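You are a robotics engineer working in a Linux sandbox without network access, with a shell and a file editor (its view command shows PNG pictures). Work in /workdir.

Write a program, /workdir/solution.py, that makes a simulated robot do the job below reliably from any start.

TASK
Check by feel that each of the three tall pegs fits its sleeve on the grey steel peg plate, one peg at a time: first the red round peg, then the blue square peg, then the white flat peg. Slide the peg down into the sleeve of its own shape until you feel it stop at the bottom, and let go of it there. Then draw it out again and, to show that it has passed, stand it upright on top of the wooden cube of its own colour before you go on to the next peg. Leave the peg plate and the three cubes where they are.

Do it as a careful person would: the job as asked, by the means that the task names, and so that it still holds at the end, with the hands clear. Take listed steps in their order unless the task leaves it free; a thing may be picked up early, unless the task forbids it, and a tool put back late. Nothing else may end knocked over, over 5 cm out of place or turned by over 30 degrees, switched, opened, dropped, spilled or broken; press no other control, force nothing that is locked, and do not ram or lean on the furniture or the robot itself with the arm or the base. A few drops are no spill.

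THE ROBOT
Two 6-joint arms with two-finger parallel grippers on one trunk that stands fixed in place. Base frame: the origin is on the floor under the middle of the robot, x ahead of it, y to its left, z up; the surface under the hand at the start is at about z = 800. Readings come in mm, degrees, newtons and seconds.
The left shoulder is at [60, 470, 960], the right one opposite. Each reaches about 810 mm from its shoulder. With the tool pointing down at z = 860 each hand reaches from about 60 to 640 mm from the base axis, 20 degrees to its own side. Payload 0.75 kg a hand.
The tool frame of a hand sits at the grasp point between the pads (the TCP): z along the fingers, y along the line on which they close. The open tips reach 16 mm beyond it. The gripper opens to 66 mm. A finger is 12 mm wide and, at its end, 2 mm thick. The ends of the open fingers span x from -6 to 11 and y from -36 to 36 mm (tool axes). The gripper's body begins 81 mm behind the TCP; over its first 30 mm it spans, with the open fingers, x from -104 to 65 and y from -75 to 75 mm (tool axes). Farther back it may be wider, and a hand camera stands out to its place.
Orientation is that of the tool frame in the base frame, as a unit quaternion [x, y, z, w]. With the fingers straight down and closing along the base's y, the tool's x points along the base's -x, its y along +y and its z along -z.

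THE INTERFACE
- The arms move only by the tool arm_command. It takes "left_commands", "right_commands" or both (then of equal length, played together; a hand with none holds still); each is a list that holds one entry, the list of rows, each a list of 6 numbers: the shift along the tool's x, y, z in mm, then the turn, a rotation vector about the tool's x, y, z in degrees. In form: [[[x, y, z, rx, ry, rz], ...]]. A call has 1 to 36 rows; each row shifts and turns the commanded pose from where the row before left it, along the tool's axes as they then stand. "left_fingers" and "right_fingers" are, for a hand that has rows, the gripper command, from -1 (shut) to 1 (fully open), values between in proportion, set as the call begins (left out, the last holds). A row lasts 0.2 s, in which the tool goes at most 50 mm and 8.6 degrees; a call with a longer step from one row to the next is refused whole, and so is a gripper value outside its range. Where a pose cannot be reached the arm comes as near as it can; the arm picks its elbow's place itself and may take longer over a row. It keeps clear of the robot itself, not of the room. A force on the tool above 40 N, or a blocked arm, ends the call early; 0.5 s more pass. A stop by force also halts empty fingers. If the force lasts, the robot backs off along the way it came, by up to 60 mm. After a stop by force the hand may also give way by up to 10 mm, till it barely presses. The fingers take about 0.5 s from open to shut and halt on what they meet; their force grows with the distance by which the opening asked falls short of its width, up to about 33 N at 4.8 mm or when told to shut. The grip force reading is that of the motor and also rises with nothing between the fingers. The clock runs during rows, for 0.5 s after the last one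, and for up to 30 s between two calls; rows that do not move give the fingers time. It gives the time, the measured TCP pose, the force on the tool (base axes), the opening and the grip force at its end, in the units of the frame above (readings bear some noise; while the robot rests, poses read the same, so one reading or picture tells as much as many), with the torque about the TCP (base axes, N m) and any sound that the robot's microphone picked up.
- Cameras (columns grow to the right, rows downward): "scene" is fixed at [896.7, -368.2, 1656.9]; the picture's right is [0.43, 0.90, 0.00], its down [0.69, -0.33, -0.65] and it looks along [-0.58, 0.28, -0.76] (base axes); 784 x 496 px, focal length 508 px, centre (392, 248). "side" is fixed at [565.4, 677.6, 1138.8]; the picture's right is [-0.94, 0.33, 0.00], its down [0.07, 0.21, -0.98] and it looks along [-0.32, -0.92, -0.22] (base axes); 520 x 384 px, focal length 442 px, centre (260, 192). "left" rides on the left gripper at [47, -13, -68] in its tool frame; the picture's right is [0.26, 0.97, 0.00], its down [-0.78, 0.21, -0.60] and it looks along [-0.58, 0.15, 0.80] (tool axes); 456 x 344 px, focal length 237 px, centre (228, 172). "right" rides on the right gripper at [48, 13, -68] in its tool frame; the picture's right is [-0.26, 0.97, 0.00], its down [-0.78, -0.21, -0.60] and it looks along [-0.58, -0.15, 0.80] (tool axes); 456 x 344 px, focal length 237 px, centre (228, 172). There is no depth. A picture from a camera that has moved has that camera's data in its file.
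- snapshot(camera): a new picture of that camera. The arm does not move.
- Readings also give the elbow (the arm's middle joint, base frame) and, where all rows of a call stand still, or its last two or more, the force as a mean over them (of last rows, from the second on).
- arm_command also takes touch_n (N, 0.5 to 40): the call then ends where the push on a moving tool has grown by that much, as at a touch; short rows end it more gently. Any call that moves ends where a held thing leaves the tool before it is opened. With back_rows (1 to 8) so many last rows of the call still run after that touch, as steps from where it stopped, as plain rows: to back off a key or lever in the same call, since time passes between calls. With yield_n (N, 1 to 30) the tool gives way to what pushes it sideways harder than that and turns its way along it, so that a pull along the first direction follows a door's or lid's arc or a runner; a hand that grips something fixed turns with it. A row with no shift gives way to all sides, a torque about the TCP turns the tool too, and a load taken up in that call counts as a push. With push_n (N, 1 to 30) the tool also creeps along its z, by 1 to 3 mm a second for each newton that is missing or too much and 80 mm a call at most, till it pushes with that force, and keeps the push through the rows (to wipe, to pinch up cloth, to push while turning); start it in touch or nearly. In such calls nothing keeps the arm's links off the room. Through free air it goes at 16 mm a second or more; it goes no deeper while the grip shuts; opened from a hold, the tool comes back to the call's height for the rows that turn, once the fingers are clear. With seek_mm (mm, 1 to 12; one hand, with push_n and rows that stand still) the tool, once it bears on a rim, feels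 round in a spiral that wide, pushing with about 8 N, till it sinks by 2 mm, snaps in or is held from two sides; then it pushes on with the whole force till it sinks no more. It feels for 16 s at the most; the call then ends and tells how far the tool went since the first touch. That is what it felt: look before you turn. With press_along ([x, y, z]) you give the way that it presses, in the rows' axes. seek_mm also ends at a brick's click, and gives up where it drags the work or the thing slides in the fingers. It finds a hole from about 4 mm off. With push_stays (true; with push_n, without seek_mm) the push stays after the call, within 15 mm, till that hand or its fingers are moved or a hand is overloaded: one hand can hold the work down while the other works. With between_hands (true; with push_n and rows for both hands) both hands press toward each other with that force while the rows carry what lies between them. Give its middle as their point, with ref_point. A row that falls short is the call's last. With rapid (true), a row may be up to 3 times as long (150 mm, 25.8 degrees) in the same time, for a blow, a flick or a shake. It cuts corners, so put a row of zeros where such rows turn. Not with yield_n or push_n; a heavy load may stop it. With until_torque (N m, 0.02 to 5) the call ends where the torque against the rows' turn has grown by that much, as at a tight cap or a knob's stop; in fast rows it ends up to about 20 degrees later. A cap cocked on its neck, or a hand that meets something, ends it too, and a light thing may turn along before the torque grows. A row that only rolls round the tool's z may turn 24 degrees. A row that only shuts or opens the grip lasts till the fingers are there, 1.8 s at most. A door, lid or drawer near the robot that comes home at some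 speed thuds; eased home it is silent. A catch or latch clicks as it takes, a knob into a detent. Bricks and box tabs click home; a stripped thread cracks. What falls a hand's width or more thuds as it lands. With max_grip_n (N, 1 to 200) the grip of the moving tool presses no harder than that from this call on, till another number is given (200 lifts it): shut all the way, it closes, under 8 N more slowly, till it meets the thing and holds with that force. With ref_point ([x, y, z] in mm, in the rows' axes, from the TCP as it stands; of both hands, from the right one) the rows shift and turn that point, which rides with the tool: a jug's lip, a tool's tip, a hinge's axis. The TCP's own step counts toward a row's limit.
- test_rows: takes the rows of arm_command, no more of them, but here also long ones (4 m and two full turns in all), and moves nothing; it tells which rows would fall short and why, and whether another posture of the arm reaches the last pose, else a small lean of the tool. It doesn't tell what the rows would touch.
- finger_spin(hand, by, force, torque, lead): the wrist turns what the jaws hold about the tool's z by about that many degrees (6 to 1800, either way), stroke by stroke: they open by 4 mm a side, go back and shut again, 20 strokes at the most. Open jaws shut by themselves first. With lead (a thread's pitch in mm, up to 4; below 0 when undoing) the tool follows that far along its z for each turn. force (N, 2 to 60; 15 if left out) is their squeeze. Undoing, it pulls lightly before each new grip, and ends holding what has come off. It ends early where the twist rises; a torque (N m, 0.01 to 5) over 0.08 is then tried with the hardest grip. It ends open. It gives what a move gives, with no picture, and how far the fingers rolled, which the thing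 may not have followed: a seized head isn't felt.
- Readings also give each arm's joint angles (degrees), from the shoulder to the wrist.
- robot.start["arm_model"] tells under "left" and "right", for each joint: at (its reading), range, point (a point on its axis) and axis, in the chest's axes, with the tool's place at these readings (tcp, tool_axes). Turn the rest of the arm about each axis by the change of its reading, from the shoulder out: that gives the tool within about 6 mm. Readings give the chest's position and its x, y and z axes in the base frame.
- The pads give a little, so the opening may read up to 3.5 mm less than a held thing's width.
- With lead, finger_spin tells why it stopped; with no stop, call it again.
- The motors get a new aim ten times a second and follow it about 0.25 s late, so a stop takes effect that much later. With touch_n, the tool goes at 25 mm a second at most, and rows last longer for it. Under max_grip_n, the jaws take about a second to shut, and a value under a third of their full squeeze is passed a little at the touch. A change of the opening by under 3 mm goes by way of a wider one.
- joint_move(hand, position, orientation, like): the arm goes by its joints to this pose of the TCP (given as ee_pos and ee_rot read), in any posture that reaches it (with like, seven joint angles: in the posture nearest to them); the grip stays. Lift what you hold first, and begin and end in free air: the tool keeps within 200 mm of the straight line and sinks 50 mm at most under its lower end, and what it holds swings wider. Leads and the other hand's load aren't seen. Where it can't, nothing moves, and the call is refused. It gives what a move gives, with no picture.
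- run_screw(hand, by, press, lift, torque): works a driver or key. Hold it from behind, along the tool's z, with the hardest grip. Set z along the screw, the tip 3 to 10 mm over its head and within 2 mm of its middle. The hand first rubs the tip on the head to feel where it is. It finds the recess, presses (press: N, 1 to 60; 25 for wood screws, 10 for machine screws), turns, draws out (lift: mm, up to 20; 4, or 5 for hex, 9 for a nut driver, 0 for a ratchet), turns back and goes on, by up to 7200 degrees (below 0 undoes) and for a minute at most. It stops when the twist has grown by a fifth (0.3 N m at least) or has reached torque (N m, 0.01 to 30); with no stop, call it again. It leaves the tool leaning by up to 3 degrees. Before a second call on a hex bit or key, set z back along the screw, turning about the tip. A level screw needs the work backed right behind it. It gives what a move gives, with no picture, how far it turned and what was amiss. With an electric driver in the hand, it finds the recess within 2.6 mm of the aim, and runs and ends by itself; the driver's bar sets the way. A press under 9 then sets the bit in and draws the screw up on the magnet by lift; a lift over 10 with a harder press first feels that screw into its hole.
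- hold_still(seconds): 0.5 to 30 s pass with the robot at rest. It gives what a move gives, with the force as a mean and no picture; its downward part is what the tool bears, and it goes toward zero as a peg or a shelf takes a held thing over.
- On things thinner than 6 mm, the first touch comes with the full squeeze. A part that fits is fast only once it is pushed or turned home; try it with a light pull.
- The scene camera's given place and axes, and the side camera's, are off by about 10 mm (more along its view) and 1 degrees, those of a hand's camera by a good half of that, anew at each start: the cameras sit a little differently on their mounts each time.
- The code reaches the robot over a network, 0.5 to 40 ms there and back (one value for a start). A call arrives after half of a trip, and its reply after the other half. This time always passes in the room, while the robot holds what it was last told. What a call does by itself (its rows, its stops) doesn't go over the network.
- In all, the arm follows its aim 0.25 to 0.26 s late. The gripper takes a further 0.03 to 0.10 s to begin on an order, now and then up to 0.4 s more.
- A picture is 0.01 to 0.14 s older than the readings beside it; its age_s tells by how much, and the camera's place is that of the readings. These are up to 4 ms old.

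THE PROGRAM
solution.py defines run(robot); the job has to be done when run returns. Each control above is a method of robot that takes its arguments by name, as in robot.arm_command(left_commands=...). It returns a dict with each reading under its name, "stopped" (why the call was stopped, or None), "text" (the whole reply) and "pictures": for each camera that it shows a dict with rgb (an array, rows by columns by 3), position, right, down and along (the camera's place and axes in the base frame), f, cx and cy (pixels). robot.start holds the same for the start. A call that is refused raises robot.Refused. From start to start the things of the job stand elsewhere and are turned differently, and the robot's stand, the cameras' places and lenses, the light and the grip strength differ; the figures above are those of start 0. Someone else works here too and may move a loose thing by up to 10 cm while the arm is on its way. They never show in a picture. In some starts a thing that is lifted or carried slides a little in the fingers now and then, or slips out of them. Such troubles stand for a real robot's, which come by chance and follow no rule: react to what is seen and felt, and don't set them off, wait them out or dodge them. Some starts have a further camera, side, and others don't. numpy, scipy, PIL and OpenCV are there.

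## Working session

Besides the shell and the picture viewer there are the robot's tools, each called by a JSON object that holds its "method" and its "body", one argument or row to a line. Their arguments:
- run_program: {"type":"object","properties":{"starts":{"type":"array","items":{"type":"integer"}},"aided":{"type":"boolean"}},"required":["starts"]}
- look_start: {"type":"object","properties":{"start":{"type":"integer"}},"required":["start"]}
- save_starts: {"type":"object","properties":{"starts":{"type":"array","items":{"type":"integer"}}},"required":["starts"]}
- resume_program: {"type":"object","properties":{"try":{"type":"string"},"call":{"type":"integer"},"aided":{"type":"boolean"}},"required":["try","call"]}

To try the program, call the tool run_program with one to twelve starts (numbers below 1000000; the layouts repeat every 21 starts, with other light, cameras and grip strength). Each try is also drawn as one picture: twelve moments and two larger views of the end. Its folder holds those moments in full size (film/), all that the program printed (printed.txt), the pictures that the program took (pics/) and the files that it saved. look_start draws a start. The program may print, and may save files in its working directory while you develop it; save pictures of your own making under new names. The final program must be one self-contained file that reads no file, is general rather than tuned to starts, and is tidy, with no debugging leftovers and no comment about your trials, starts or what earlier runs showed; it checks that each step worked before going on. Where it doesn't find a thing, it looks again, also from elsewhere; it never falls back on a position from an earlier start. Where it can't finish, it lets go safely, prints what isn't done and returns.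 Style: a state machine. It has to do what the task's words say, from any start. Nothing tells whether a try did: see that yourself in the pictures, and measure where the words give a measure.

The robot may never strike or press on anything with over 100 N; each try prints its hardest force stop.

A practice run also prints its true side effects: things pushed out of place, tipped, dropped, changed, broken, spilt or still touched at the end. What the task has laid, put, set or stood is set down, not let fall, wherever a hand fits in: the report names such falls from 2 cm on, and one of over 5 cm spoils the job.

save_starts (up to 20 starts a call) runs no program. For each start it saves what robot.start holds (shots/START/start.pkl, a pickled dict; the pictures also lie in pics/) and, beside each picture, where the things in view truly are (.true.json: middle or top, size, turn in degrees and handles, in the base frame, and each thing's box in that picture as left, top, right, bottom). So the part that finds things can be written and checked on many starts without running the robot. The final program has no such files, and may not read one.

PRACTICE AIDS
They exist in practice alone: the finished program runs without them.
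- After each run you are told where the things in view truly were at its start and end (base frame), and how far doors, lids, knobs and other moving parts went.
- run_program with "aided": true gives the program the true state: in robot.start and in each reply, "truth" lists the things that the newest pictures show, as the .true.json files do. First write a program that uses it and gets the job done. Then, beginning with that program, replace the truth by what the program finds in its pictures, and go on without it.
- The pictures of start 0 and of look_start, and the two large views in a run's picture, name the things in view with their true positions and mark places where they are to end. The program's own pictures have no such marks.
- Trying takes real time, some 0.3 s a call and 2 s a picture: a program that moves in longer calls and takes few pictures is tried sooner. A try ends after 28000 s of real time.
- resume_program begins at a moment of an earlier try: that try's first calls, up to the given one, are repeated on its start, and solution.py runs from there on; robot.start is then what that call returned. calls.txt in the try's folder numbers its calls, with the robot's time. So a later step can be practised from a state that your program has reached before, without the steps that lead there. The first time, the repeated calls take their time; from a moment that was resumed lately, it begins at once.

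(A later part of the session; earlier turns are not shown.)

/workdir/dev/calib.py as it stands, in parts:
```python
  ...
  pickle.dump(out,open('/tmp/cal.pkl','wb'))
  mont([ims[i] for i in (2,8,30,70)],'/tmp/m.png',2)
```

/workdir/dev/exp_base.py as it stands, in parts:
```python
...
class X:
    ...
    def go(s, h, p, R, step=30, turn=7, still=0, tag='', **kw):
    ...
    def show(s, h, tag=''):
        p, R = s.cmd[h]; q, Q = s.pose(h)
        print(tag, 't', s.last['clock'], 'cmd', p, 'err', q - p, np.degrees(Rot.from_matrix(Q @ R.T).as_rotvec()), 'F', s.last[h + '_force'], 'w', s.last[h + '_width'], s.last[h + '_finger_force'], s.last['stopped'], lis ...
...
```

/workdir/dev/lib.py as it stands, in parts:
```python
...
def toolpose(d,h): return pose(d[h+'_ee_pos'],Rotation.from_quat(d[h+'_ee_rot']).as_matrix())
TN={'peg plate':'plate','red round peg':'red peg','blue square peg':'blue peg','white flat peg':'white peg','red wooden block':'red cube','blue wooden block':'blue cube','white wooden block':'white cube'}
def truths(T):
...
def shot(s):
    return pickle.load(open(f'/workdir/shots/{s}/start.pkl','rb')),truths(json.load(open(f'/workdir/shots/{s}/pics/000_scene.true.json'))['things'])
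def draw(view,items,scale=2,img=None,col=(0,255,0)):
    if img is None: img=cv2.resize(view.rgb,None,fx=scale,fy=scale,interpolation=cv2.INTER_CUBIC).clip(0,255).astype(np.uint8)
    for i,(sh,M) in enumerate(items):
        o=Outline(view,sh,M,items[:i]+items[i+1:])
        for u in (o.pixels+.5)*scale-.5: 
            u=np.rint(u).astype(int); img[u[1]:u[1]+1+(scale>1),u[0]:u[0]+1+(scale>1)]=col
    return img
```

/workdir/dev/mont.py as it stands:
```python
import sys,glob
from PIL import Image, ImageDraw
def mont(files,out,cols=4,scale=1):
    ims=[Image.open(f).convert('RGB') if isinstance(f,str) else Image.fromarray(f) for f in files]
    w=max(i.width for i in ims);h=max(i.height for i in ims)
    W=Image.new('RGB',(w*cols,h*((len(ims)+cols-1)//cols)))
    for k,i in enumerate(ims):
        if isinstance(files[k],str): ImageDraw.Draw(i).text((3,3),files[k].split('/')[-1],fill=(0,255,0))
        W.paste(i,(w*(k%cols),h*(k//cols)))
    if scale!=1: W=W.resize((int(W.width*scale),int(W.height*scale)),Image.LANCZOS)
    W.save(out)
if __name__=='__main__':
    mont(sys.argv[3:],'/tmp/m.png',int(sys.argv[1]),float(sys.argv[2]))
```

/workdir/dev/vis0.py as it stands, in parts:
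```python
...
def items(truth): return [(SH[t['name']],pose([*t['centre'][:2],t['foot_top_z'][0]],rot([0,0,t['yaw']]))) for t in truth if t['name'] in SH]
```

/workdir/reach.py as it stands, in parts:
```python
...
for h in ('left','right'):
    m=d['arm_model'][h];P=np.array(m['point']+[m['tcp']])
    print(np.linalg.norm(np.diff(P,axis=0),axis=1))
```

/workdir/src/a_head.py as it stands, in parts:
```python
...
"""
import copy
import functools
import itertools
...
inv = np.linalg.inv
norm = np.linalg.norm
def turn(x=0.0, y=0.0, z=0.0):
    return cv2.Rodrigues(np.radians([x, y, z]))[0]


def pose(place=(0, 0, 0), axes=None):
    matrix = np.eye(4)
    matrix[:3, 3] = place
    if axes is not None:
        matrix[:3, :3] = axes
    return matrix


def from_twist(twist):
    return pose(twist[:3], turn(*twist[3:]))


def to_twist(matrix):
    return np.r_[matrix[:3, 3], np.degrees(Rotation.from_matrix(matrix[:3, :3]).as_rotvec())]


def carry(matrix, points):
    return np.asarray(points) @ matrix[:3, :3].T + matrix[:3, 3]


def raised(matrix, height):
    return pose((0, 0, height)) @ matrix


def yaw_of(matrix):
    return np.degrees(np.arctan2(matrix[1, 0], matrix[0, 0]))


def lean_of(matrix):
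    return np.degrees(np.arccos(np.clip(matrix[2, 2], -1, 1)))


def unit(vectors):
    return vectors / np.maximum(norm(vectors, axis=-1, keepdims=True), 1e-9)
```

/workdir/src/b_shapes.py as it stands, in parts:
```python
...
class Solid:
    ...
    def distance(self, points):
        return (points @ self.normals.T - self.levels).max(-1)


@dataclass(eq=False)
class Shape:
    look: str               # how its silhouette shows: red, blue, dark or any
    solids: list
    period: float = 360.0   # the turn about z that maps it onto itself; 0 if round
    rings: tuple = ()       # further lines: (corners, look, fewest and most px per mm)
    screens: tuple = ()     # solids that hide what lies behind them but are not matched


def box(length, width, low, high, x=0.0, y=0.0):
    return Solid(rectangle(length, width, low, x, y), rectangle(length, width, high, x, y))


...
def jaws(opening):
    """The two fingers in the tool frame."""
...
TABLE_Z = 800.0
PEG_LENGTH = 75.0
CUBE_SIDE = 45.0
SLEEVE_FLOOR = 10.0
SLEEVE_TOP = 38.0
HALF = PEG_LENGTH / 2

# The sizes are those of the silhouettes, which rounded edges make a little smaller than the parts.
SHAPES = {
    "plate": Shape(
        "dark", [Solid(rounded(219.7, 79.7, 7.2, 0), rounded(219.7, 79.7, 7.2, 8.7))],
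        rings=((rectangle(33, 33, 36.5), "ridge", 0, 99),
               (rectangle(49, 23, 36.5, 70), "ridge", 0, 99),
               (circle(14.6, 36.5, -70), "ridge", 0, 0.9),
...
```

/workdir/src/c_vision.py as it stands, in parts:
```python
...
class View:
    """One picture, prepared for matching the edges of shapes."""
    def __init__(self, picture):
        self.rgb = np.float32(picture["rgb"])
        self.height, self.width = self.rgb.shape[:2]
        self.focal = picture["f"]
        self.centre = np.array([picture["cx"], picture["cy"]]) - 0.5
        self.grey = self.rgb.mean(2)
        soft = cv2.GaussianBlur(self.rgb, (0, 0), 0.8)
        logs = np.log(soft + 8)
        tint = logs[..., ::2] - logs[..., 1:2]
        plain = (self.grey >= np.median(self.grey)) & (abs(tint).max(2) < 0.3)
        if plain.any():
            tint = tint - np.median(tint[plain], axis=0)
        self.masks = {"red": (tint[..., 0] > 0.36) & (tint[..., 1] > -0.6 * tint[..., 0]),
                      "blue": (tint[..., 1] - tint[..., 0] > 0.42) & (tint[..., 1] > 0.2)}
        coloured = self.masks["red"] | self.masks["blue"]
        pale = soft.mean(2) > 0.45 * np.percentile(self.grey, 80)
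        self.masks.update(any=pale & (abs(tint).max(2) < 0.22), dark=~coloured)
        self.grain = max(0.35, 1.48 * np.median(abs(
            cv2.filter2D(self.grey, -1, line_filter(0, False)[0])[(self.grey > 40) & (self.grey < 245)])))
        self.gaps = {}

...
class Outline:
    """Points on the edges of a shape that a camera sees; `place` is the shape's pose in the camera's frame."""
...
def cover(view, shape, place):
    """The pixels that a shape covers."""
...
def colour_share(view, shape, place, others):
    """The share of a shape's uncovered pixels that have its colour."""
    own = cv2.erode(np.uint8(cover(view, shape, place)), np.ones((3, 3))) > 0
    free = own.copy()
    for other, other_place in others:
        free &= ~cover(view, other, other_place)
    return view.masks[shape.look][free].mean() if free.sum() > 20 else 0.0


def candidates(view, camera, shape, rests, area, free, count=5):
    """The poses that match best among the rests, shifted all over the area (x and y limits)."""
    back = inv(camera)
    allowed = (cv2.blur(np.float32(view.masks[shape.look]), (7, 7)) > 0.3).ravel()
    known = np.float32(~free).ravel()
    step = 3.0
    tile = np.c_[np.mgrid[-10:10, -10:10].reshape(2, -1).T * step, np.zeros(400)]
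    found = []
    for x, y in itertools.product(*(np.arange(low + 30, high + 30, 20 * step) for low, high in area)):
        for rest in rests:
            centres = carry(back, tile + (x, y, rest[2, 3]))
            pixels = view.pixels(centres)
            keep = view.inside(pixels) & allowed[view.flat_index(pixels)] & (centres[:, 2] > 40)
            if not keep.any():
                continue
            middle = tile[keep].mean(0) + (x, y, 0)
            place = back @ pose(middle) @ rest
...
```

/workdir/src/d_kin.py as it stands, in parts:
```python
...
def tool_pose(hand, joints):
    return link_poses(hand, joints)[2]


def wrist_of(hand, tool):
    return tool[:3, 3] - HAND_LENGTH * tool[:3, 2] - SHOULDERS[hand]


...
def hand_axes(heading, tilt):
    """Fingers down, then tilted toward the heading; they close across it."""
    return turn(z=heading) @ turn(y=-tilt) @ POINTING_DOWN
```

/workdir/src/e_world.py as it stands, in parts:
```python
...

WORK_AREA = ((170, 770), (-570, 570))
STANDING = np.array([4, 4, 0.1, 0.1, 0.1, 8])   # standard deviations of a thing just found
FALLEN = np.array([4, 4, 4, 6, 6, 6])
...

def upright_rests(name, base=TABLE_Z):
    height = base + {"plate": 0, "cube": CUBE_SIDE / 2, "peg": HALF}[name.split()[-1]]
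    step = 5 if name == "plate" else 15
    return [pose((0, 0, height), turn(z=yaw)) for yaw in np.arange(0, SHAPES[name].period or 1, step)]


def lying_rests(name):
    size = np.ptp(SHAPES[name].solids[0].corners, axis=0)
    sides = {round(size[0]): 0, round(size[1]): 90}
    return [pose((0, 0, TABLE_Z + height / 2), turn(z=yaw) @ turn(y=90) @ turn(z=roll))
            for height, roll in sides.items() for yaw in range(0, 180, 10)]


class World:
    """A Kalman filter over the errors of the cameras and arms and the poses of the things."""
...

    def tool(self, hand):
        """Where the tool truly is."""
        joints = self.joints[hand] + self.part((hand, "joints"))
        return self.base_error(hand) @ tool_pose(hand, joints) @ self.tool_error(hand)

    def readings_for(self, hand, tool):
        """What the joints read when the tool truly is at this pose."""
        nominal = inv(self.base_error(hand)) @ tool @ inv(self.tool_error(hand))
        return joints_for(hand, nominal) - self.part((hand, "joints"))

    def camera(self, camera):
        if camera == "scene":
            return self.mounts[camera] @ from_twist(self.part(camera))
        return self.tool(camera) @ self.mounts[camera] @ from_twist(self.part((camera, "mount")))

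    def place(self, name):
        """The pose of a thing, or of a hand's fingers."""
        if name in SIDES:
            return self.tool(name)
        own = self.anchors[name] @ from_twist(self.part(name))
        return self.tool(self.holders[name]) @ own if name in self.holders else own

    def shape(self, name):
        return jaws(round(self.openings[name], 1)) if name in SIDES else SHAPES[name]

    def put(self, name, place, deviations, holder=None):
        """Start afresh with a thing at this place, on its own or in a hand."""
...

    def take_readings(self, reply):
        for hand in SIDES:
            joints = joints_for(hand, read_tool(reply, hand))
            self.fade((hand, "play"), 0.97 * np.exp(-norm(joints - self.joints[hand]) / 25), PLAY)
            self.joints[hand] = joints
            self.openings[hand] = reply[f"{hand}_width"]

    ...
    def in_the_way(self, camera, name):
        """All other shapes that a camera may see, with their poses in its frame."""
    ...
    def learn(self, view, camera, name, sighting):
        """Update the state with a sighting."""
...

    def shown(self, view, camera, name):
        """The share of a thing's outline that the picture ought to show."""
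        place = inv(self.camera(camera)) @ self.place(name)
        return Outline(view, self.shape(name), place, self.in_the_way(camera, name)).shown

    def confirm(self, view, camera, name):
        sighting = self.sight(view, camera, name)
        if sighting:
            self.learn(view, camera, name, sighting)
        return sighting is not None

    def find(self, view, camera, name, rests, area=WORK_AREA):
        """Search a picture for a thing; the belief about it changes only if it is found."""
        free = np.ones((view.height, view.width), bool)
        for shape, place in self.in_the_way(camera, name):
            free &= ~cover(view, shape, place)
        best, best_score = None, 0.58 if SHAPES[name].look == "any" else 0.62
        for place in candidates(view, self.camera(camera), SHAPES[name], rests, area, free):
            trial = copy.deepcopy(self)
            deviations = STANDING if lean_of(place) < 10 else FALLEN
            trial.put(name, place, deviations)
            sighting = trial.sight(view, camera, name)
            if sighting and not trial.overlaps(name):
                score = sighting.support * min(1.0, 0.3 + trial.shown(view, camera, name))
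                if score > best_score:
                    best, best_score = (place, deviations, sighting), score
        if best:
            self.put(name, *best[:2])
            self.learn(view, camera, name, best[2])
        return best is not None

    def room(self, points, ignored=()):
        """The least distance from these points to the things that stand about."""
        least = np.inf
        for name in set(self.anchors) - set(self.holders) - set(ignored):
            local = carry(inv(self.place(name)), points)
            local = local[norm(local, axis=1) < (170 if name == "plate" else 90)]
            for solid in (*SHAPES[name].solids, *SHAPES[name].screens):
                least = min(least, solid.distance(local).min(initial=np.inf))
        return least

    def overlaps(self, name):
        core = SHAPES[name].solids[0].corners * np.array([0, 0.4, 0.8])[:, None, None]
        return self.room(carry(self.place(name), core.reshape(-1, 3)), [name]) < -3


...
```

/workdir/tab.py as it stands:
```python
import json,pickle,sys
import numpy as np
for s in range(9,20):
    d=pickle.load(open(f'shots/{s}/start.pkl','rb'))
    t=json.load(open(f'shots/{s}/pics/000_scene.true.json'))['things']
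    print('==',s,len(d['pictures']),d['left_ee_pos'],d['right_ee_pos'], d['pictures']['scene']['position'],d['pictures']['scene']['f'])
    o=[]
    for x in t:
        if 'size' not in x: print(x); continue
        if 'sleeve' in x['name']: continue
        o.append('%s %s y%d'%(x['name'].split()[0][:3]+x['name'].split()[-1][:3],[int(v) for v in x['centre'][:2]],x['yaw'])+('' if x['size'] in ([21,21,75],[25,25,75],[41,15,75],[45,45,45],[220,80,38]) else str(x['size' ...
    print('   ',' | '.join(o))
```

```bash
cd /workdir && export OMP_NUM_THREADS=1 && cat > /tmp/t1.py <<'E'
import sys; sys.path.insert(0,'dev')
from lib import *
ims=[]
for s in (4,8,9,13,14,17):
    d,T=shot(s); w=World(d); v=View(d['pictures']['scene'])
    for n in ('white cube','white peg'):
        t=time.time(); w.find(v,'scene',n,upright_rests(n)); print(s,n,w.place(n)[:2,3],T[n][:2,3],time.time()-t)
    back=inv(w.camera('scene'))
    im=draw(v,[(SHAPES[n],back@w.place(n)) for n in w.anchors],1)
    im[...,0][v.masks['any']]//=2
    ims.append(im)
mont(ims,'/tmp/m.png',3,0.85)
print({k:(v['at'],v['range']) for k,v in enumerate(d['arm_model']['right']['joints'])} if 'joints' in d['arm_model']['right'] else d['arm_model']['right'])
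E
python3 /tmp/t1.py; python3 tab.py 2>/dev/null | head -30
```

```text
4 white cube [541.92 -18.01] [544.   3.] 1.4437084197998047
4 white peg [ 338.47 -572.45] [462.  47.] 2.0297091007232666
8 white cube [495.07 -21.17] [492. -26.] 1.366950273513794
8 white peg [ 334.78 -568.12] [ 415. -148.] 2.028156042098999
9 white cube [ 576.3  -473.01] [585.  43.] 1.5141313076019287
9 white peg [ 533.86 -534.73] [444. -10.] 2.4180190563201904
13 white cube [ 635.81 -571.5 ] [ 364. -225.] 1.2613773345947266
13 white peg [ 597.78 -503.73] [ 421. -243.] 1.7766039371490479
14 white cube [391.53  66.07] [385.  53.] 1.3731927871704102
14 white peg [ 667.77 -559.43] [ 419. -137.] 2.0250160694122314
17 white cube [391.68   6.02] [399. -13.] 1.409804344177246
17 white peg [ 522.92 -568.73] [ 352. -181.] 2.1194002628326416
{'at': [53.26, 23.23, 0.0, 64.43, -0.03, 93.1, 53.19], 'range': [[-175.0, 175.0], [-104.0, 70.0], [0.0, 0.0], [2.0, 178.0], [-175.0, 175.0], [-105.0, 126.0], [-175.0, 175.0]], 'point': [[60.0, -470.0, -48.1], [60.0, -470.0, 0.0], [60.0, -470.0, 0.0], [163.5, -331.3, 252.2], [283.1, -171.2, 260.3], [342.8, -91.1, 264.4], [342.0, -92.2, 159.7]], 'axis': [[0.0, 0.0, 1.0], [-0.8014, 0.5982, 0.0], [0.0, 0.0, 0.0], [-0.8014, 0.5982, 0.0], [0.5977, 0.8007, 0.0408], [-0.8014, 0.5982, -0.0005], [-0.0075, -0.011, -0.9999]], 'slides': [False, False, False, False, False, False, False], 'tcp': [341.4, -93.3, 64.7], 'tool_axes': [[-1.0, -0.0004, 0.0068], [-0.0005, 0.9999, -0.0109], [-0.0068, -0.011, -0.9999]]}
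== 9 4 [314.8, 347.2, 1128.5] [395.6, -469.4, 1036.6] [ 637.2  667.8 1520.7] 582.5
{'name': 'upper clamp knob', 'centre': [339.0, -645.0, 1109.0], 'handles': [[343.0, -643.0, 1109.0]], 'moves': 'turns', 'axis': [0.85, 0.52, 0.0], 'pivot': [312.0, -662.0, 1109.0], 'now': 0.0, 'shut_open': [0.0, 180.0]}
    redpeg [343, 420] y132 | redblo [417, 374] y46 | blupeg [332, 131] y-99 | blublo [491, 112] y131 | whipeg [444, -10] y70 | whiblo [585, 43] y-177 | pegpla [380, 210] y0
== 10 4 [332.6, 254.6, 1112.5] [345.6, -76.7, 1025.3] [ 812.7  426.3 1528.5] 534.7
    redpeg [264, 253] y26 | redblo [570, 305] y-106 | blupeg [432, -99] y-75 | blublo [545, 236] y-71 | whipeg [511, -88] y20 | whiblo [490, 37] y-36 | pegpla [330, 111] y0
== 11 4 [321.2, 149.1, 1050.8] [305.1, -180.3, 1102.6] [ 833.2   48.4 1660.6] 483.6
    redpeg [260, 151] y119 | redblo [630, 194] y-61 | blupeg [397, -222] y-180 | blublo [602, 12] y24 | whipeg [559, -251] y22 | whiblo [411, -103] y-63 | pegpla [395, 0] y0
== 12 4 [308.5, 175.0, 1082.9] [273.3, -98.3, 1066.1] [ 789.7 -286.7 1573.7] 517.1
    redpeg [342, 231] y-130 | redblo [672, 120] y89 | blupeg [265, -91] y-78 | blublo [433, 143] y36 | whipeg [479, -76] y-13 | whiblo [611, -56] y70 | pegpla [383, 50] y0
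== 13 4 [288.6, 29.6, 1055.8] [297.0, -294.7, 1150.5] [ 671.   467.5 1422.2] 550.2
{'name': 'upper clamp knob', 'centre': [289.0, -695.0, 1109.0], 'handles': [[293.0, -693.0, 1109.0]], 'moves': 'turns', 'axis': [0.85, 0.52, 0.0], 'pivot': [262.0, -712.0, 1109.0], 'now': 0.0, 'shut_open': [0.0, 180.0], 'box': [207, 0, 235, 25]}
    redpeg [392, 65] y114 | redblo [596, 80] y-79 | blupeg [293, -392] y1 | blublo [605, -57] y-144 | whipeg [421, -243] y78 | whiblo [364, -225] y28 | pegpla [330, -102] y0
== 14 4 [371.4, 333.0, 1104.6] [345.7, -77.3, 1024.8] [ 784.2  366.6 1628.4] 471.9
    redpeg [323, 224] y-53 | redblo [581, 351] y-49 | blupeg [222, -46] y-146 | blublo [561, 65] y42 | whipeg [419, -137] y27 | whiblo [385, 53] y55 | pegpla [330, 153] y0
== 15 4 [358.5, 294.6, 1049.0] [277.3, -85.8, 1074.9] [ 897.1 -148.4 1482.5] 521.2
    redpeg [369, 272] y-96 | redblo [467, 261] y169 | blupeg [244, -139] y165 | blublo [519, 154] y-100 | whipeg [441, -139] y143 | whiblo [583, -39] y40 | pegpla [330, 116] y0
== 16 4 [320.9, 149.6, 1063.3] [264.6, -118.9, 1089.3] [ 653.2 -393.1 1561.1] 500.4
    redpeg [340, 205] y87 | redblo [401, 157] y33 | blupeg [314, -119] y40 | blublo [381, 85] y-3 | whipeg [424, -112] y-139 | whiblo [537, -138] y29 | pegpla [330, 2] y0
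== 17 4 [323.6, 265.9, 1121.9] [341.4, -93.5, 1024.7] [ 674.9  714.5 1916.4] 628.4
    redpeg [294, 236] y155 | redblo [580, 329] y76 | blupeg [229, -107] y11 | blublo [532, 176] y-160 | whipeg [352, -181] y176 | whiblo [399, -13] y-59 | pegpla [330, 112] y0
== 18 4 [359.6, 387.6, 1124.7] [352.3, -35.3, 1024.1] [ 868.9 -183.9 1410.1] 573.9
    redpeg [328, 423] y-39 | redblo [478, 243] y158 | blupeg [327, -60] y-12 | blublo [555, 204] y44 | whipeg [362, 50] y-129 | whiblo [520, 52] y-104 | pegpla [330, 143] y0
== 19 4 [260.1, 128.4, 1093.9] [348.1, -64.9, 1025.2] [1017.5  313.2 1436.5] 596.3
    redpeg [330, 305] y118 | redblo [631, 201] y179 | blupeg [350, -54] y-52 | blublo [649, 97] y85 | whipeg [504, -171] y37 | whiblo [540, -12] y135 | pegpla [427, 100] y0
```

View /tmp/m.png

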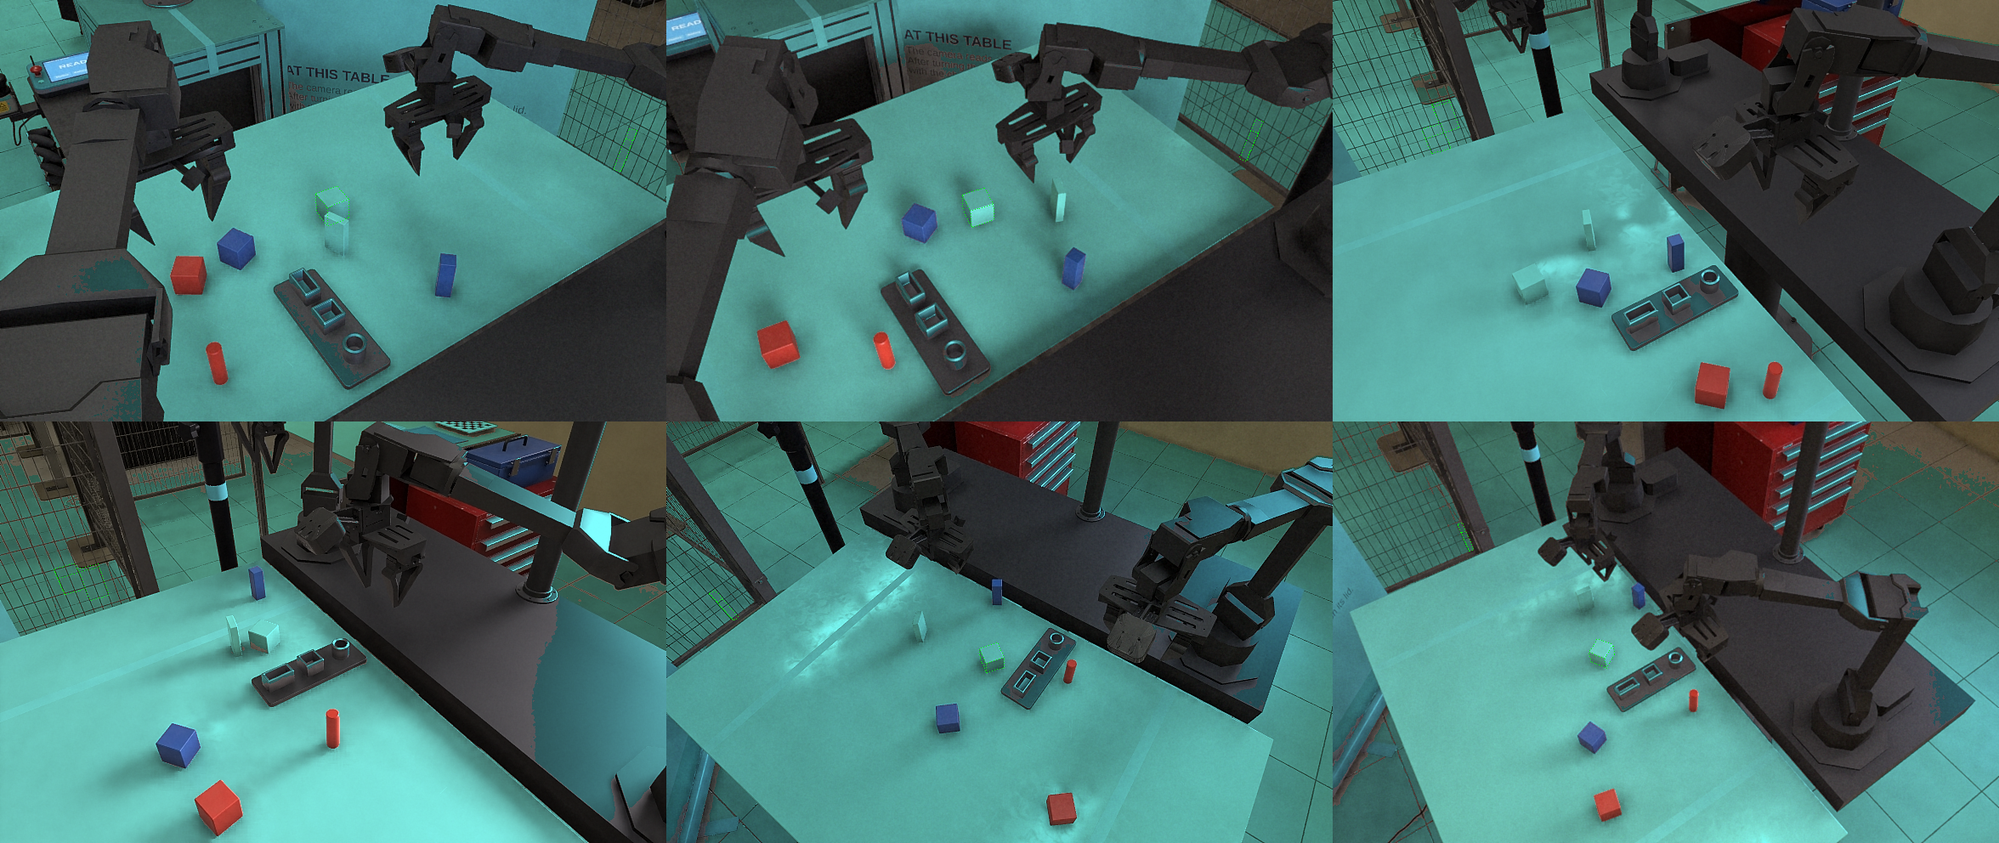

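```bash
cd /workdir && python3 - <<'E'
import re
def sub(f,a,b):
    s=open(f).read(); assert s.count(a)==1,(f,a,s.count(a)); open(f,'w').write(s.replace(a,b))
sub('src/a_head.py','import copy\n','import collections\nimport copy\nimport enum\n')
sub('src/a_head.py','''def yaw_of(''','''def backed(tool, distance):
    return tool @ pose((0, 0, -distance))


def gap(one, other, mm_per_degree=1.0):
    """How far two poses lie apart: the shift or the weighted turn, whichever is more."""
    angle = np.degrees(np.arccos(np.clip(((one[:3, :3] * other[:3, :3]).sum() - 1) / 2, -1, 1)))
    return max(norm(one[:3, 3] - other[:3, 3]), mm_per_degree * angle)


def line(start, end, count=8):
    twist = to_twist(inv(start) @ end)
    return [start @ from_twist(share * twist) for share in np.linspace(0, 1, count + 1)[1:]]


def yaw_of(''')
sub('src/c_vision.py','''        self.masks.update(any=pale & (abs(tint).max(2) < 0.22), dark=~coloured)
''','''        wires = self.grey < 0.78 * cv2.morphologyEx(self.grey, cv2.MORPH_CLOSE, np.ones((4, 4)))
        smooth = cv2.dilate(np.uint8(wires), np.ones((9, 9))) == 0
        self.masks.update(any=pale & smooth & (abs(tint).max(2) < 0.22), dark=~coloured)
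''')
sub('src/c_vision.py','np.ones((4, 4))','np.ones((3, 3))')
sub('src/c_vision.py','''    step = 3.0
''','''    step = 6.0 if shape.rings else 3.0
''')
sub('src/c_vision.py','np.arange(low + 30, high + 30, 20 * step)','np.arange(low, high, 20 * step) + 10 * step')
E
cat > src/f_arm.py <<'E'
# ---------------------------------------------------------------------------- moving an arm

# How far each joint's command has to run ahead of it when it turns backward and forward.
LEADS = np.array([[-0.2, -1.7, -0.55, -0.2, -0.25, -0.25], [0.1, 0.5, 0.5, 0.2, 0.2, 0.15]])
FULLY_OPEN = 66.0
ROWS_PER_CALL = 36


class Setback(Exception):
    """A move did not go as planned."""


def paced(hand, path, speed):
    """The path of joint angles cut into rows of at most `speed` mm, eased at both ends."""
    tools = [tool_pose(hand, joints) for joints in path]
    marks = np.cumsum([0] + [gap(one, other, 4.5) + 1e-6 for one, other in itertools.pairwise(tools)])
    count = int(marks[-1] / speed + min(2, marks[-1] / 4)) + 1
    strides = np.minimum(np.minimum(np.arange(count), np.arange(count)[::-1]) + 1, 3)
    ticks = np.cumsum(strides) / strides.sum() * marks[-1]
    return np.transpose([np.interp(ticks, marks, angles) for angles in np.transpose(path)])


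class Arm:
    """Brings one hand to true poses, leading each joint by what its friction takes."""

    def __init__(self, robot, world, hand):
        self.robot, self.world, self.hand = robot, world, hand
        self.aim = self.joints
        self.leads = LEADS.copy()

    @property
    def joints(self):
        return self.world.joints[self.hand]

    @property
    def tool(self):
        return self.world.tool(self.hand)

    @property
    def opening(self):
        return self.world.openings[self.hand]

    def send(self, aims, **options):
        """Command these joint angles, one set a row. Returns why the robot stopped early, or None."""
        poses = [tool_pose(self.hand, self.aim)]
        for aim in aims:
            parts = int(gap(poses[-1], tool_pose(self.hand, aim), 5.8) / 46) + 1
            poses += [tool_pose(self.hand, joints) for joints in np.linspace(self.aim, aim, parts + 1)[1:]]
            self.aim = aim
        rows = [to_twist(inv(one) @ other).round(5).tolist() for one, other in itertools.pairwise(poses)]
        for batch in np.array_split(rows, -(-len(rows) // ROWS_PER_CALL)):
            reply = self.robot.arm_command(**{f"{self.hand}_commands": [batch.tolist()]}, **options)
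            self.world.take_readings(reply)
            if reply["stopped"] or "out of reach" in reply["text"]:
                self.aim = self.joints
                return reply["stopped"] or "out of reach"
        return None

    def follow(self, path, speed, free=True, **options):
        """Go along a path of joint readings. In free air the leads are learnt from where it ends."""
        start = self.joints
        rows = paced(self.hand, [start, *path], speed)
        lead, side, turned, aims = self.aim - start, np.zeros(6), start, []
        for row in rows:
            moves = abs(row - turned) > 0.03
            side, turned = np.where(moves, np.sign(row - turned), side), np.where(moves, row, turned)
            lead = np.select([side < 0, side > 0], self.leads, lead)
            aims.append(row + lead)
        stop = self.send(aims + aims[-1:] * 2, **options)
        if free and stop:
            raise Setback(f"the {self.hand} arm stopped: {stop}")
        if free:
            short = (rows[-1] - self.joints).clip(-1, 1)
            stuck = abs(self.joints - start) < 0.02
            self.leads += short * np.where([side < 0, side > 0], 1.0, 0.3 * abs(side))
            self.leads += stuck * side * [side < 0, side > 0] * 0.05 * np.ptp(LEADS, axis=0)
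            self.leads = self.leads.clip(LEADS - 1.5, LEADS + 1.5)
        return stop

    def slide(self, tool, speed=12.0, **options):
        """Go to a pose in a straight line."""
        return self.follow([self.world.readings_for(self.hand, step) for step in line(self.tool, tool)],
                           speed, **options)

    def settle(self, tool, within):
        for _ in range(4):
            if gap(self.tool, tool) > within:
                self.slide(tool)

    def set_opening(self, opening):
        order = float(np.clip(2 * opening / FULLY_OPEN - 1, -1, 1))
        self.send([self.aim] * 5, **{f"{self.hand}_fingers": order})


E
grep -h -o "out of reach.\{0,200\}" -r runs/003*/*.txt | head -3; python3 - <<'E'
import pickle,glob
n=0
for r in sorted(glob.glob('/workdir/runs/003*')):
    for e in pickle.load(open(r+'/log.pkl','rb')):
        if e[0]=='go' and (e[4]['stopped'] or 'reach' in e[4]['text']) and n<4: n+=1; print(repr(e[4]['stopped']),[l for l in e[4]['text'].split('\n') if not l.startswith(('left_','right_','chest'))])
E
```

```text
out of reach, approached as far as the arm can: row 1 (row 1: joint 6 at its end (1 is at the shoulder); short by 11.0 mm and 6.0 degrees)
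None ['clock: 114.2', 'right hand out of reach, approached as far as the arm can: row 13 (row 13: joint 6 at its end (1 is at the shoulder); short by 2.0 mm and 6.0 degrees)', "right joints allow a turn about the tool's z of: [0.0, -350.0]"]
None ['clock: 115.0', 'right hand out of reach, approached as far as the arm can: row 1 (row 1: joint 6 at its end (1 is at the shoulder); short by 3.0 mm and 6.0 degrees)', "right joints allow a turn about the tool's z of: [0.0, -350.0]"]
None ['clock: 117.3', 'right hand out of reach, approached as far as the arm can: row 9 (row 9: the arm is stretched; short by 7.0 mm and 5.0 degrees)', "right joints allow a turn about the tool's z of: [30.0, -320.0]"]
None ['clock: 119.7', 'right hand out of reach, approached as far as the arm can: row 9 (row 9: joint 6 at its end (1 is at the shoulder); short by 4.0 mm and 4.0 degrees)', "right joints allow a turn about the tool's z of: [0.0, -350.0]"]
```

```bash
cd /workdir && python3 - <<'E'
def sub(f,a,b):
    s=open(f).read(); assert s.count(a)==1,(f,a,s.count(a)); open(f,'w').write(s.replace(a,b))
def between(f,a,b,new):
    s=open(f).read(); i=s.index(a); j=s.index(b,i); open(f,'w').write(s[:i]+new+s[j:])
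f='src/e_world.py'
between(f,'    def shown(self','    def room(self','''    def shown(self, view, camera, name):
        """The share of a thing's outline that the picture ought to show."""
        place = inv(self.camera(camera)) @ self.place(name)
        return Outline(view, self.shape(name), place, self.in_the_way(camera, name), 6.0).shown

    def worth(self, view, camera, name):
        """How much a picture can tell about a thing: more the larger and the more of it shows."""
        shown = self.shown(view, camera, name)
        scale = view.focal / norm(self.camera(camera)[:3, 3] - self.place(name)[:3, 3])
        return shown * np.sqrt(min(scale, 2.0)) if shown > 0.25 and scale > 0.3 else 0.0

    def weigh(self, views, name):
        """Learn from pictures of a thing. Returns the evidence that it is there, and the most there could be."""
        worths = {camera: self.worth(view, camera, name) for camera, view in views.items()}
        evidence = 0.0
        for camera in sorted(filter(worths.get, worths), key=worths.get, reverse=True):
            sighting = self.sight(views[camera], camera, name)
            if sighting:
                self.learn(views[camera], camera, name, sighting)
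            evidence += worths[camera] * (sighting.support - 0.45 if sighting else -0.2)
        return evidence, 0.55 * sum(worths.values())

    def guesses(self, views, name, search):
        """Groups of places where a thing may have got to, each with its deviations, the likeliest first."""
        if name in self.holders:
            yield [(self.place(name), self.slack(name, *size)) for size in ((4, 6), (10, 15))]
            return
        if name in self.anchors:
            yield [(self.place(name), 1.5 * looseness(self.place(name)))]
        if not search:
            return
        middle = self.place("plate")[1, 3] if "plate" in self.anchors else 0.0
        area = (WORK_DEPTH, (middle - WORK_WIDTH / 2, middle + WORK_WIDTH / 2))
        frees = {camera: ~np.any([cover(view, *other) for other in self.in_the_way(camera, name)], axis=0)
                 for camera, view in views.items()}
        for rests in (upright_rests(name), lying_rests(name))[:1 + (name in SLEEVES)]:
            yield [(place, looseness(place)) for camera, view in views.items()
                   for place in candidates(view, self.camera(camera), SHAPES[name], rests, area, frees[camera])]
        if name in SLEEVES:
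            yield [(self.place(base) @ seat, STANDING) for base in ("plate", cube_of(name))
                   if base in self.anchors for seat in seats(name, base, SHAPES[name].period or 1)]

    def review(self, views, name, search):
        """Bring the belief about a thing in line with the pictures. Tells whether they show it."""
        best, best_evidence, best_most = None, 0.12, np.inf
        if name in self.anchors:
            trial = copy.deepcopy(self)
            trial.loosen(name, self.slack(name, 0.7, 0.8) if name in self.holders else looseness(self.place(name)) / 20)
            evidence, most = trial.weigh(views, name)
            if most < 0.15:
                return False
            if evidence > 0:
                best, best_evidence, best_most = trial, evidence + 0.15 * most, most
        groups = self.guesses(views, name, search and best is None)
        while best_evidence < 0.75 * best_most or best_evidence < 0.2:
            group = next(groups, None)
            if group is None:
                break
            for place, deviations in group:
                trial = copy.deepcopy(self)
                trial.put(name, place, deviations, self.holders.get(name))
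                evidence, most = trial.weigh(views, name)
                if evidence > best_evidence and not trial.overlaps(name):
                    best, best_evidence, best_most = trial, evidence, most
        if best:
            vars(self).update(vars(best))
        return best is not None

    def slack(self, name, shift, swing):
        """Deviations of a held peg, which can slide along the pads and swing between them."""
        across = abs(self.anchors[name][1, :3]) > 0.7
        return np.r_[np.where(across, 0.2, shift), np.where(across, swing, 0.3)]

''')
sub(f,'''    def take_readings(self''','''    def loosen(self, key, deviations):
        self.spread[self.slots[key], self.slots[key]] += np.square(deviations)

    def take_readings(self''')
sub(f,'WORK_AREA = ((170, 770), (-570, 570))','WORK_DEPTH, WORK_WIDTH = (180, 780), 960')
sub(f,'''def upright_rests(name, base=TABLE_Z):
    height = base +''','''def cube_of(peg):
    return peg.replace("peg", "cube")


def seats(peg, base, sweep=360):
    """The poses in which a peg stands in its sleeve or on its cube, in the frame of that base."""
    if base == "plate":
        place, step = (SLEEVES[peg], 0, SLEEVE_FLOOR + HALF), SHAPES[peg].period or 15
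    else:
        place, step = (0, 0, CUBE_SIDE / 2 + HALF), 15
    return [pose(place, turn(z=yaw)) for yaw in np.arange(0, sweep, step)]


def looseness(place):
    return STANDING if lean_of(place) < 10 else FALLEN


def upright_rests(name):
    height = TABLE_Z +''')
f='src/b_shapes.py'
sub(f,'''HALF = PEG_LENGTH / 2
''','''HALF = PEG_LENGTH / 2
SLEEVES = {"red peg": -70.0, "blue peg": 0.0, "white peg": 70.0}   # each peg's place along the plate
SECTIONS = {"red peg": (21, 21), "blue peg": (25, 25), "white peg": (41, 15)}
''')
sub(f,'''        return (points @ self.normals.T - self.levels).max(-1)
''','''        return (points @ self.normals.T - self.levels).max(-1)

    @functools.cached_property
    def skin(self):
        """Points all over the surface, 13 mm apart at most."""
        def between(one, other):
            return np.linspace(one, other, int(norm(other - one, axis=-1).max() / 13) + 2)
        low, high = np.split(self.corners, 2)
        rings = [*between(low * 0 + low.mean(0), low), *between(low, high), *between(high, high * 0 + high.mean(0))]
        return np.unique(np.vstack([np.vstack(between(ring, np.roll(ring, 1, axis=0))) for ring in rings]), axis=0)
''')
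sub('src/c_vision.py','count=5):','count=4):')
E
cat > src/g_plan.py <<'E'
# ---------------------------------------------------------------------------- planning

# For each joint: its lowest angle, the ends of its easy range, its highest angle, the cost at the limit.
JOINT_RANGES = np.array([(-110, -90, 90, 110, 1), (-60, -30, 54, 67, 2), (31, 72, 140, 160, 5),
                         (-150, -60, 60, 150, 1.5), (20, 42, 110, 122, 2), (-168, -100, 100, 168, 1)]).T
PALM = (box(169, 150, -140, -81, -19.5), box(35, 60, -81, -60, 47.5))
PAD = np.array([3.0, 0.0, 4.0])   # the point of the tool that is put on a peg's axis
GRIP_HEIGHT = 17.0                # above the peg's middle
PLATFORM_EDGE, PLATFORM_TOP = 200.0, 835.0
STAND_OFF = 60.0
RELAY_COST = 3.0

Hold = collections.namedtuple("Hold", "cost hand twin grip")   # grip: the tool's pose in the twin's frame
Plan = collections.namedtuple("Plan", "cost hold base seat")   # seat: on the base, or on the table if that is None


def strain(joints):
    low, easy_low, easy_high, high, cost = JOINT_RANGES
    excess = np.maximum((easy_low - joints) / (easy_low - low), (joints - easy_high) / (high - easy_high)).clip(0)
    return cost @ excess ** 2 if excess.max() <= 1 else np.inf


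@functools.cache
def hand_points(opening):
    return np.vstack([solid.skin for solid in (*jaws(opening).solids, *jaws(opening).screens, *PALM)])


def width_in(peg, grip):
    return SECTIONS[peg][int(abs(grip[1, 1]) > 0.7)]


def opening_for(peg, grip):
    return min(width_in(peg, grip) + 28, FULLY_OPEN)


def headroom(points):
    return (points[:, 2] - np.where(points[:, 0] < PLATFORM_EDGE, PLATFORM_TOP, TABLE_Z)).min()


def twins(peg, place):
    """The turns that map a peg onto itself and leave it fit to be gripped across its y or x."""
    period = SHAPES[peg].period
    if lean_of(place) < 30:
        return [pose(axes=turn(z=yaw)) for yaw in np.arange(0, 360, period or 15)]
    first = 0 if period else np.degrees(np.arctan2(place[2, 1], place[2, 0]))
    return [pose(axes=turn(z=first + yaw) @ turn(x=flip))
            for yaw in np.arange(0, 360, period or 180) for flip in (0, 180)]


class Planner:
    """Chooses the hand, the grip and the seat for taking a peg somewhere."""

    def __init__(self, world, peg):
        self.world, self.peg = world, peg
        self.efforts = {}

    def effort(self, hand, place, grip):
        """The cost of taking or leaving the peg at this place: strain on the arm and lack of room."""
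        tool, opening = place @ grip, opening_for(self.peg, grip)
        key = hand, opening, (tool.round(2) + 0.0).tobytes()
        if key not in self.efforts:
            cost = np.inf
            if norm(wrist_of(hand, tool)) < UPPER_ARM + FOREARM:
                stops = (tool, raised(tool, 45), backed(tool, STAND_OFF))
                cost = np.mean([strain(self.world.readings_for(hand, stop)) for stop in stops])
            if cost < np.inf:
                points = hand_points(opening)
                room = min(self.world.room(carry(stop, points), [self.peg])
                           for stop in (tool, backed(tool, STAND_OFF / 2), backed(tool, STAND_OFF)))
                room = min(room, headroom(carry(tool, points[points[:, 2] < -20])))
                cost += 8 * max(0.0, 1 - room / 20) ** 2 if room > 3 else np.inf
            self.efforts[key] = cost
        return self.efforts[key]

    def holds(self, place, tilt_step=7.5):
        """The ways to take the peg where it rests: for each hand and grip the easiest."""
        found = []
        sides = (0, 90) if SHAPES[self.peg].period == 180 else (0,)
        turns = twins(self.peg, place)
        for hand, side, tilt in itertools.product(SIDES, sides, np.arange(-60, 70, tilt_step)):
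            grip = pose((0, 0, GRIP_HEIGHT), hand_axes(side, tilt)) @ pose(-PAD)
            options = []
            for twin in turns:
                tool = place @ twin @ grip
                if tool[2, 2] < -0.45 and abs(tool[2, 1]) < 0.6:
                    lack = TABLE_Z + 3 - carry(tool, jaws(opening_for(self.peg, grip)).solids[0].corners)[:, 2].min()
                    shallow = backed(grip, max(0.0, lack / -tool[2, 2]))
                    options.append(Hold(self.effort(hand, place @ twin, shallow), hand, twin, shallow))
            found += sorted((hold for hold in options if hold.cost < np.inf), key=lambda hold: hold.cost)[:1]
        return found

    def direct(self, holds, base, options):
        """The best plan that takes the peg to one of these seats in one go."""
        frame = self.world.place(base) if base else np.eye(4)
        best = Plan(np.inf, None, base, None)
        for hold in holds:
            tilt = np.degrees(np.arctan2(-hold.grip[2, 0], -hold.grip[2, 2]))
            cost = hold.cost + ((tilt - 5) / (20 if base == "plate" else 35)) ** 2
            for seat in options if cost < best.cost else ():
                total = cost + self.effort(hold.hand, frame @ seat, hold.grip)
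                if total < best.cost:
                    best = Plan(total, hold, base, seat)
        return best

    def free_spots(self):
        """Places on the table around the plate with room for the peg and the fingers."""
        middle = self.world.place("plate")[1, 3]
        spots = [np.array([x, middle + y, TABLE_Z + HALF])
                 for x in range(300, 560, 50) for y in range(-300, 301, 50)]
        spots = [spot for spot in spots if self.world.room(spot - [[0, 0, 30]], [self.peg]) > 55]
        return sorted(spots, key=lambda spot: max(norm(spot - shoulder) for shoulder in SHOULDERS.values()))

    def relay(self, holds, base):
        """The best plan that stands the peg on the table, to be taken anew from there."""
        best = Plan(np.inf, None, None, None)
        for index, spot in enumerate(self.free_spots()):
            if index >= 5 and best.cost < 12:
                break
            for yaw in np.arange(0, SHAPES[self.peg].period or 1, 30):
                place = pose(spot, turn(z=yaw))
                plan = self.direct(holds, None, [place @ twin for twin in twins(self.peg, place)])
                cost = plan.cost + RELAY_COST
                if base and cost < best.cost:
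                    cost += self.direct(self.holds(place, 15), base, seats(self.peg, base)).cost
                if cost < best.cost:
                    best = plan._replace(cost=cost)
        return best

    def plan(self, base):
        """A plan toward the base, or just onto the table if that is None. None if there is no way."""
        place, hand = self.world.place(self.peg), self.world.holders.get(self.peg)
        holds = [Hold(0.0, hand, np.eye(4), inv(place) @ self.world.tool(hand))] if hand else self.holds(place)
        best = self.direct(holds, base, seats(self.peg, base) if base else ())
        if holds and best.cost > RELAY_COST + 2:
            best = min(best, self.relay(holds, base), key=lambda plan: plan.cost)
        return best if best.cost < np.inf else None


def moving_points(world, hand):
    """Points on a hand and on what it holds, in the tool frame."""
    held = [carry(inv(world.tool(hand)) @ world.place(name), SHAPES[name].solids[0].skin)
            for name, holder in world.holders.items() if holder == hand]
    return np.vstack([hand_points(round(world.openings[hand])), *held])


def within_reach(world, hand, tool):
    """The pose, drawn in toward the shoulder as far as the elbow needs."""
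    inward = pose(-3 * unit(wrist_of(hand, tool) * (1, 1, 0)))
    for _ in range(60):
        if world.readings_for(hand, tool)[2] < JOINT_RANGES[0, 2]:
            tool = inward @ tool
    return tool


def route(world, hand, goal):
    """Joint readings that lead up, across above all things and down to a pose."""
    def readings(tools):
        return [world.readings_for(hand, tool).clip(JOINT_RANGES[0] - 2, JOINT_RANGES[3] + 2) for tool in tools]

    start, points = world.tool(hand), moving_points(world, hand)
    for height in TABLE_Z + np.array([98, 120, 145, 170, 200]):
        up, over = (within_reach(world, hand, raised(tool, max(0.0, height - carry(tool, points)[:, 2].min())))
                    for tool in (start, goal))
        across = np.linspace(*readings([up, over]), 24)
        swept = [carry(world.tool(hand, joints), points) for joints in across]
        if all(world.room(cloud) > 15 and cloud[:, 2].min() > TABLE_Z + 90 for cloud in swept):
            break
    return [*readings(line(start, up)), *across, *readings(line(over, goal))]


def parking_pose(hand):
    """High up at the hand's own side, with its camera looking across the table."""
    return pose((340, 340 * SIDES[hand], 1070), hand_axes(-55 * SIDES[hand], 0))


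def viewpoints(world, hand, point, distance):
    """Poses from which a hand's camera sees a point past the fingers, the easiest first."""
    bearing = np.degrees(np.arctan2(*(point - SHOULDERS[hand])[1::-1]))
    points, options = moving_points(world, hand), []
    for swing, tilt, side in itertools.product((0, -50, 50), (-15, 0, 15), (-0.4, 0.4)):
        sight = carry(world.mounts[hand], distance * unit(np.array([side, -0.3, 1])))
        tool = pose(point, hand_axes(bearing + swing, tilt)) @ pose(-sight)
        tool = raised(tool, max(0.0, TABLE_Z + 100 - carry(tool, points)[:, 2].min()))
        cost = strain(world.readings_for(hand, tool)) + 0.002 * abs(swing) + 0.01 * abs(tilt)
        if cost < np.inf and world.room(carry(tool, points)) > 15 and tool[0, 3] > 230 and abs(tool[1, 3]) < 460:
            options.append((cost, tool))
    return [tool for _, tool in sorted(options, key=lambda option: option[0])]


E
python3 - <<'E'
def sub(f,a,b):
    s=open(f).read(); assert s.count(a)==1,(f,a,s.count(a)); open(f,'w').write(s.replace(a,b))
sub('/workdir/src/e_world.py','''    def tool(self, hand):
        """Where the tool truly is."""
        joints = self.joints[hand] + self''','''    def tool(self, hand, readings=None):
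        """Where the tool truly is, now or at other joint readings."""
        joints = (self.joints[hand] if readings is None else readings) + self''')
E
cat > dev/t_plan.py <<'E'
import sys; sys.path.insert(0,'dev')
from lib import *
for s in map(int,sys.argv[1:]):
    d,T=shot(s); w=World(d); t=time.time(); o=[]
    for n in T: w.put(n,T[n],STANDING)
    for peg in SLEEVES:
        for base in ('plate',cube_of(peg)):
            if peg not in T: continue
            for k in range(3):
                p=Planner(w,peg).plan(base)
                if not p: o.append('NONE'); break
                g=p.hold.grip; tilt=np.degrees(np.arctan2(-g[2,0],-g[2,2]))
                goal=(w.place(p.base) if p.base else np.eye(4))@p.seat
                o.append('%s%s t%3.0f c%4.1f d%3.0f/%3.0f'%(p.hold.hand[0].upper(),'' if p.base else '*',tilt,p.cost,norm(wrist_of(p.hold.hand,w.place(peg)@p.hold.twin@g)),norm(wrist_of(p.hold.hand,goal@g))))
                w.put(peg,goal,STANDING)
                if p.base: break
    print('%2d'%s,' | '.join(o),'%.0fs'%(time.time()-t),flush=True)
E
export OMP_NUM_THREADS=1; python3 dev/t_plan.py $(seq 0 19)
```

```text
 0 R t  7 c 0.4 d519/407 | L t 45 c 3.4 d544/566 | R t -0 c 0.3 d281/469 | R t 45 c 3.3 d371/570 | R t -0 c 0.4 d446/519 | R t 38 c 2.0 d445/555 3s
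 1 L t -0 c 0.3 d324/504 | L t -0 c 0.3 d504/495 | R t 15 c 0.8 d295/527 | L t 38 c 2.2 d478/560 | R t 23 c 1.7 d438/545 | R t 38 c 1.6 d507/531 3s
 2 L t  7 c 0.5 d408/531 | L t  7 c 0.5 d531/486 | R t -0 c 0.4 d498/524 | R t 45 c 3.1 d455/568 | R t 15 c 1.0 d537/532 | R t 38 c 1.7 d491/545 3s
 3 L t -0 c 0.3 d320/427 | L t -0 c 0.3 d427/446 | L t 15 c 0.8 d520/436 | L t 38 c 1.9 d388/553 | R* t 60 c10.2 d517/488 | L t -0 c 0.4 d503/522 | L t 38 c 1.7 d428/538 4s
 4 L t -0 c 0.3 d325/397 | L t -0 c 0.3 d397/517 | L t 15 c 0.8 d528/404 | L t 15 c 0.6 d404/519 | L t 15 c 1.1 d545/448 | L t 38 c 2.2 d401/561 3s
 5 L t -0 c 0.3 d323/465 | L t 30 c 1.4 d424/547 | R t 23 c 1.6 d421/542 | L t -0 c 0.3 d500/460 | R t 30 c 3.2 d394/560 | R t 38 c 1.6 d540/520 3s
 6 L t 15 c 0.8 d336/533 | L t 23 c 0.8 d507/524 | R t  7 c 0.4 d448/514 | R t 38 c 1.9 d465/551 | R t 15 c 1.0 d389/540 | R t 30 c 1.4 d504/546 3s
 7 L t 15 c 0.8 d441/526 | L t 45 c 3.1 d487/567 | R t  7 c 0.5 d428/530 | R t 45 c 2.7 d470/555 | R t 15 c 1.5 d415/555 | R t 23 c 1.0 d537/527 3s
 8 L t -0 c 0.3 d354/384 | L t -0 c 0.3 d384/403 | L t 15 c 1.1 d545/392 | L t 23 c 1.1 d376/542 | R* t  7 c 3.5 d479/524 | L t  7 c 0.4 d507/456 | L t 38 c 1.8 d384/547 6s
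 9 L t -0 c 0.3 d303/379 | L t -0 c 0.3 d379/398 | L t -0 c 0.3 d448/429 | L t 15 c 0.7 d389/529 | L t 23 c 2.1 d558/442 | L t 38 c 5.1 d419/565 5s
10 L t -0 c 0.3 d314/426 | L t  7 c 0.6 d414/532 | R t 30 c 2.9 d448/558 | L t 15 c 0.6 d423/523 | R* t 23 c 3.7 d528/484 | L t  7 c 0.4 d504/489 | L t 30 c 1.1 d440/525 5s
11 L t  7 c 0.5 d385/527 | L t 30 c 1.5 d483/547 | R t 15 c 1.2 d390/547 | L t 53 c 3.5 d503/565 | R t 30 c 3.7 d556/555 | R t 38 c 1.6 d539/435 3s
12 L t -0 c 0.3 d383/504 | L t 45 c 3.2 d404/570 | L t 23 c 1.4 d530/497 | L t  7 c 0.4 d522/504 | R t 38 c 4.1 d482/564 | R t 53 c 2.9 d534/555 3s
13 L t 23 c 1.5 d498/539 | L t 38 c 1.9 d515/551 | R t -0 c 0.3 d267/471 | R t 45 c 2.5 d393/556 | R t -0 c 0.3 d440/515 | R t -0 c 0.3 d515/419 3s
14 L t -0 c 0.3 d376/392 | L t  7 c 0.5 d378/530 | L t  7 c 0.5 d527/415 | L t 38 c 1.6 d357/534 | R* t  7 c 3.5 d493/520 | L t  7 c 0.4 d511/460 | L t  7 c 0.5 d460/525 5s
15 L t -0 c 0.3 d381/422 | L t -0 c 0.3 d422/479 | L t 30 c 2.8 d559/402 | L t 15 c 0.6 d429/526 | R* t  7 c 3.4 d491/527 | L t -0 c 0.4 d524/505 | R t 53 c 2.9 d546/548 6s
16 L t -0 c 0.4 d400/520 | L t -0 c 0.3 d520/485 | R t  7 c 0.6 d422/534 | L t  7 c 0.5 d531/505 | R t 15 c 1.3 d518/552 | R t 23 c 0.9 d531/523 3s
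17 L t -0 c 0.3 d345/426 | L t 15 c 0.6 d401/508 | L t 23 c 1.4 d533/418 | L t 15 c 0.6 d432/525 | R t 38 c 4.9 d334/576 | L t 23 c 0.9 d455/531 3s
18 L t -0 c 0.3 d292/400 | L t -0 c 0.3 d400/496 | L t 15 c 1.9 d563/407 | L t 15 c 0.7 d407/530 | L t  7 c 0.4 d504/468 | L t 30 c 1.2 d414/535 3s
19 L t -0 c 0.3 d331/488 | L t 30 c 1.4 d428/545 | L t 23 c 1.4 d531/480 | L t 53 c 3.1 d425/564 | R* t  7 c 4.1 d521/513 | L t 15 c 1.1 d511/545 | L t 45 c 2.4 d496/551 5s
```

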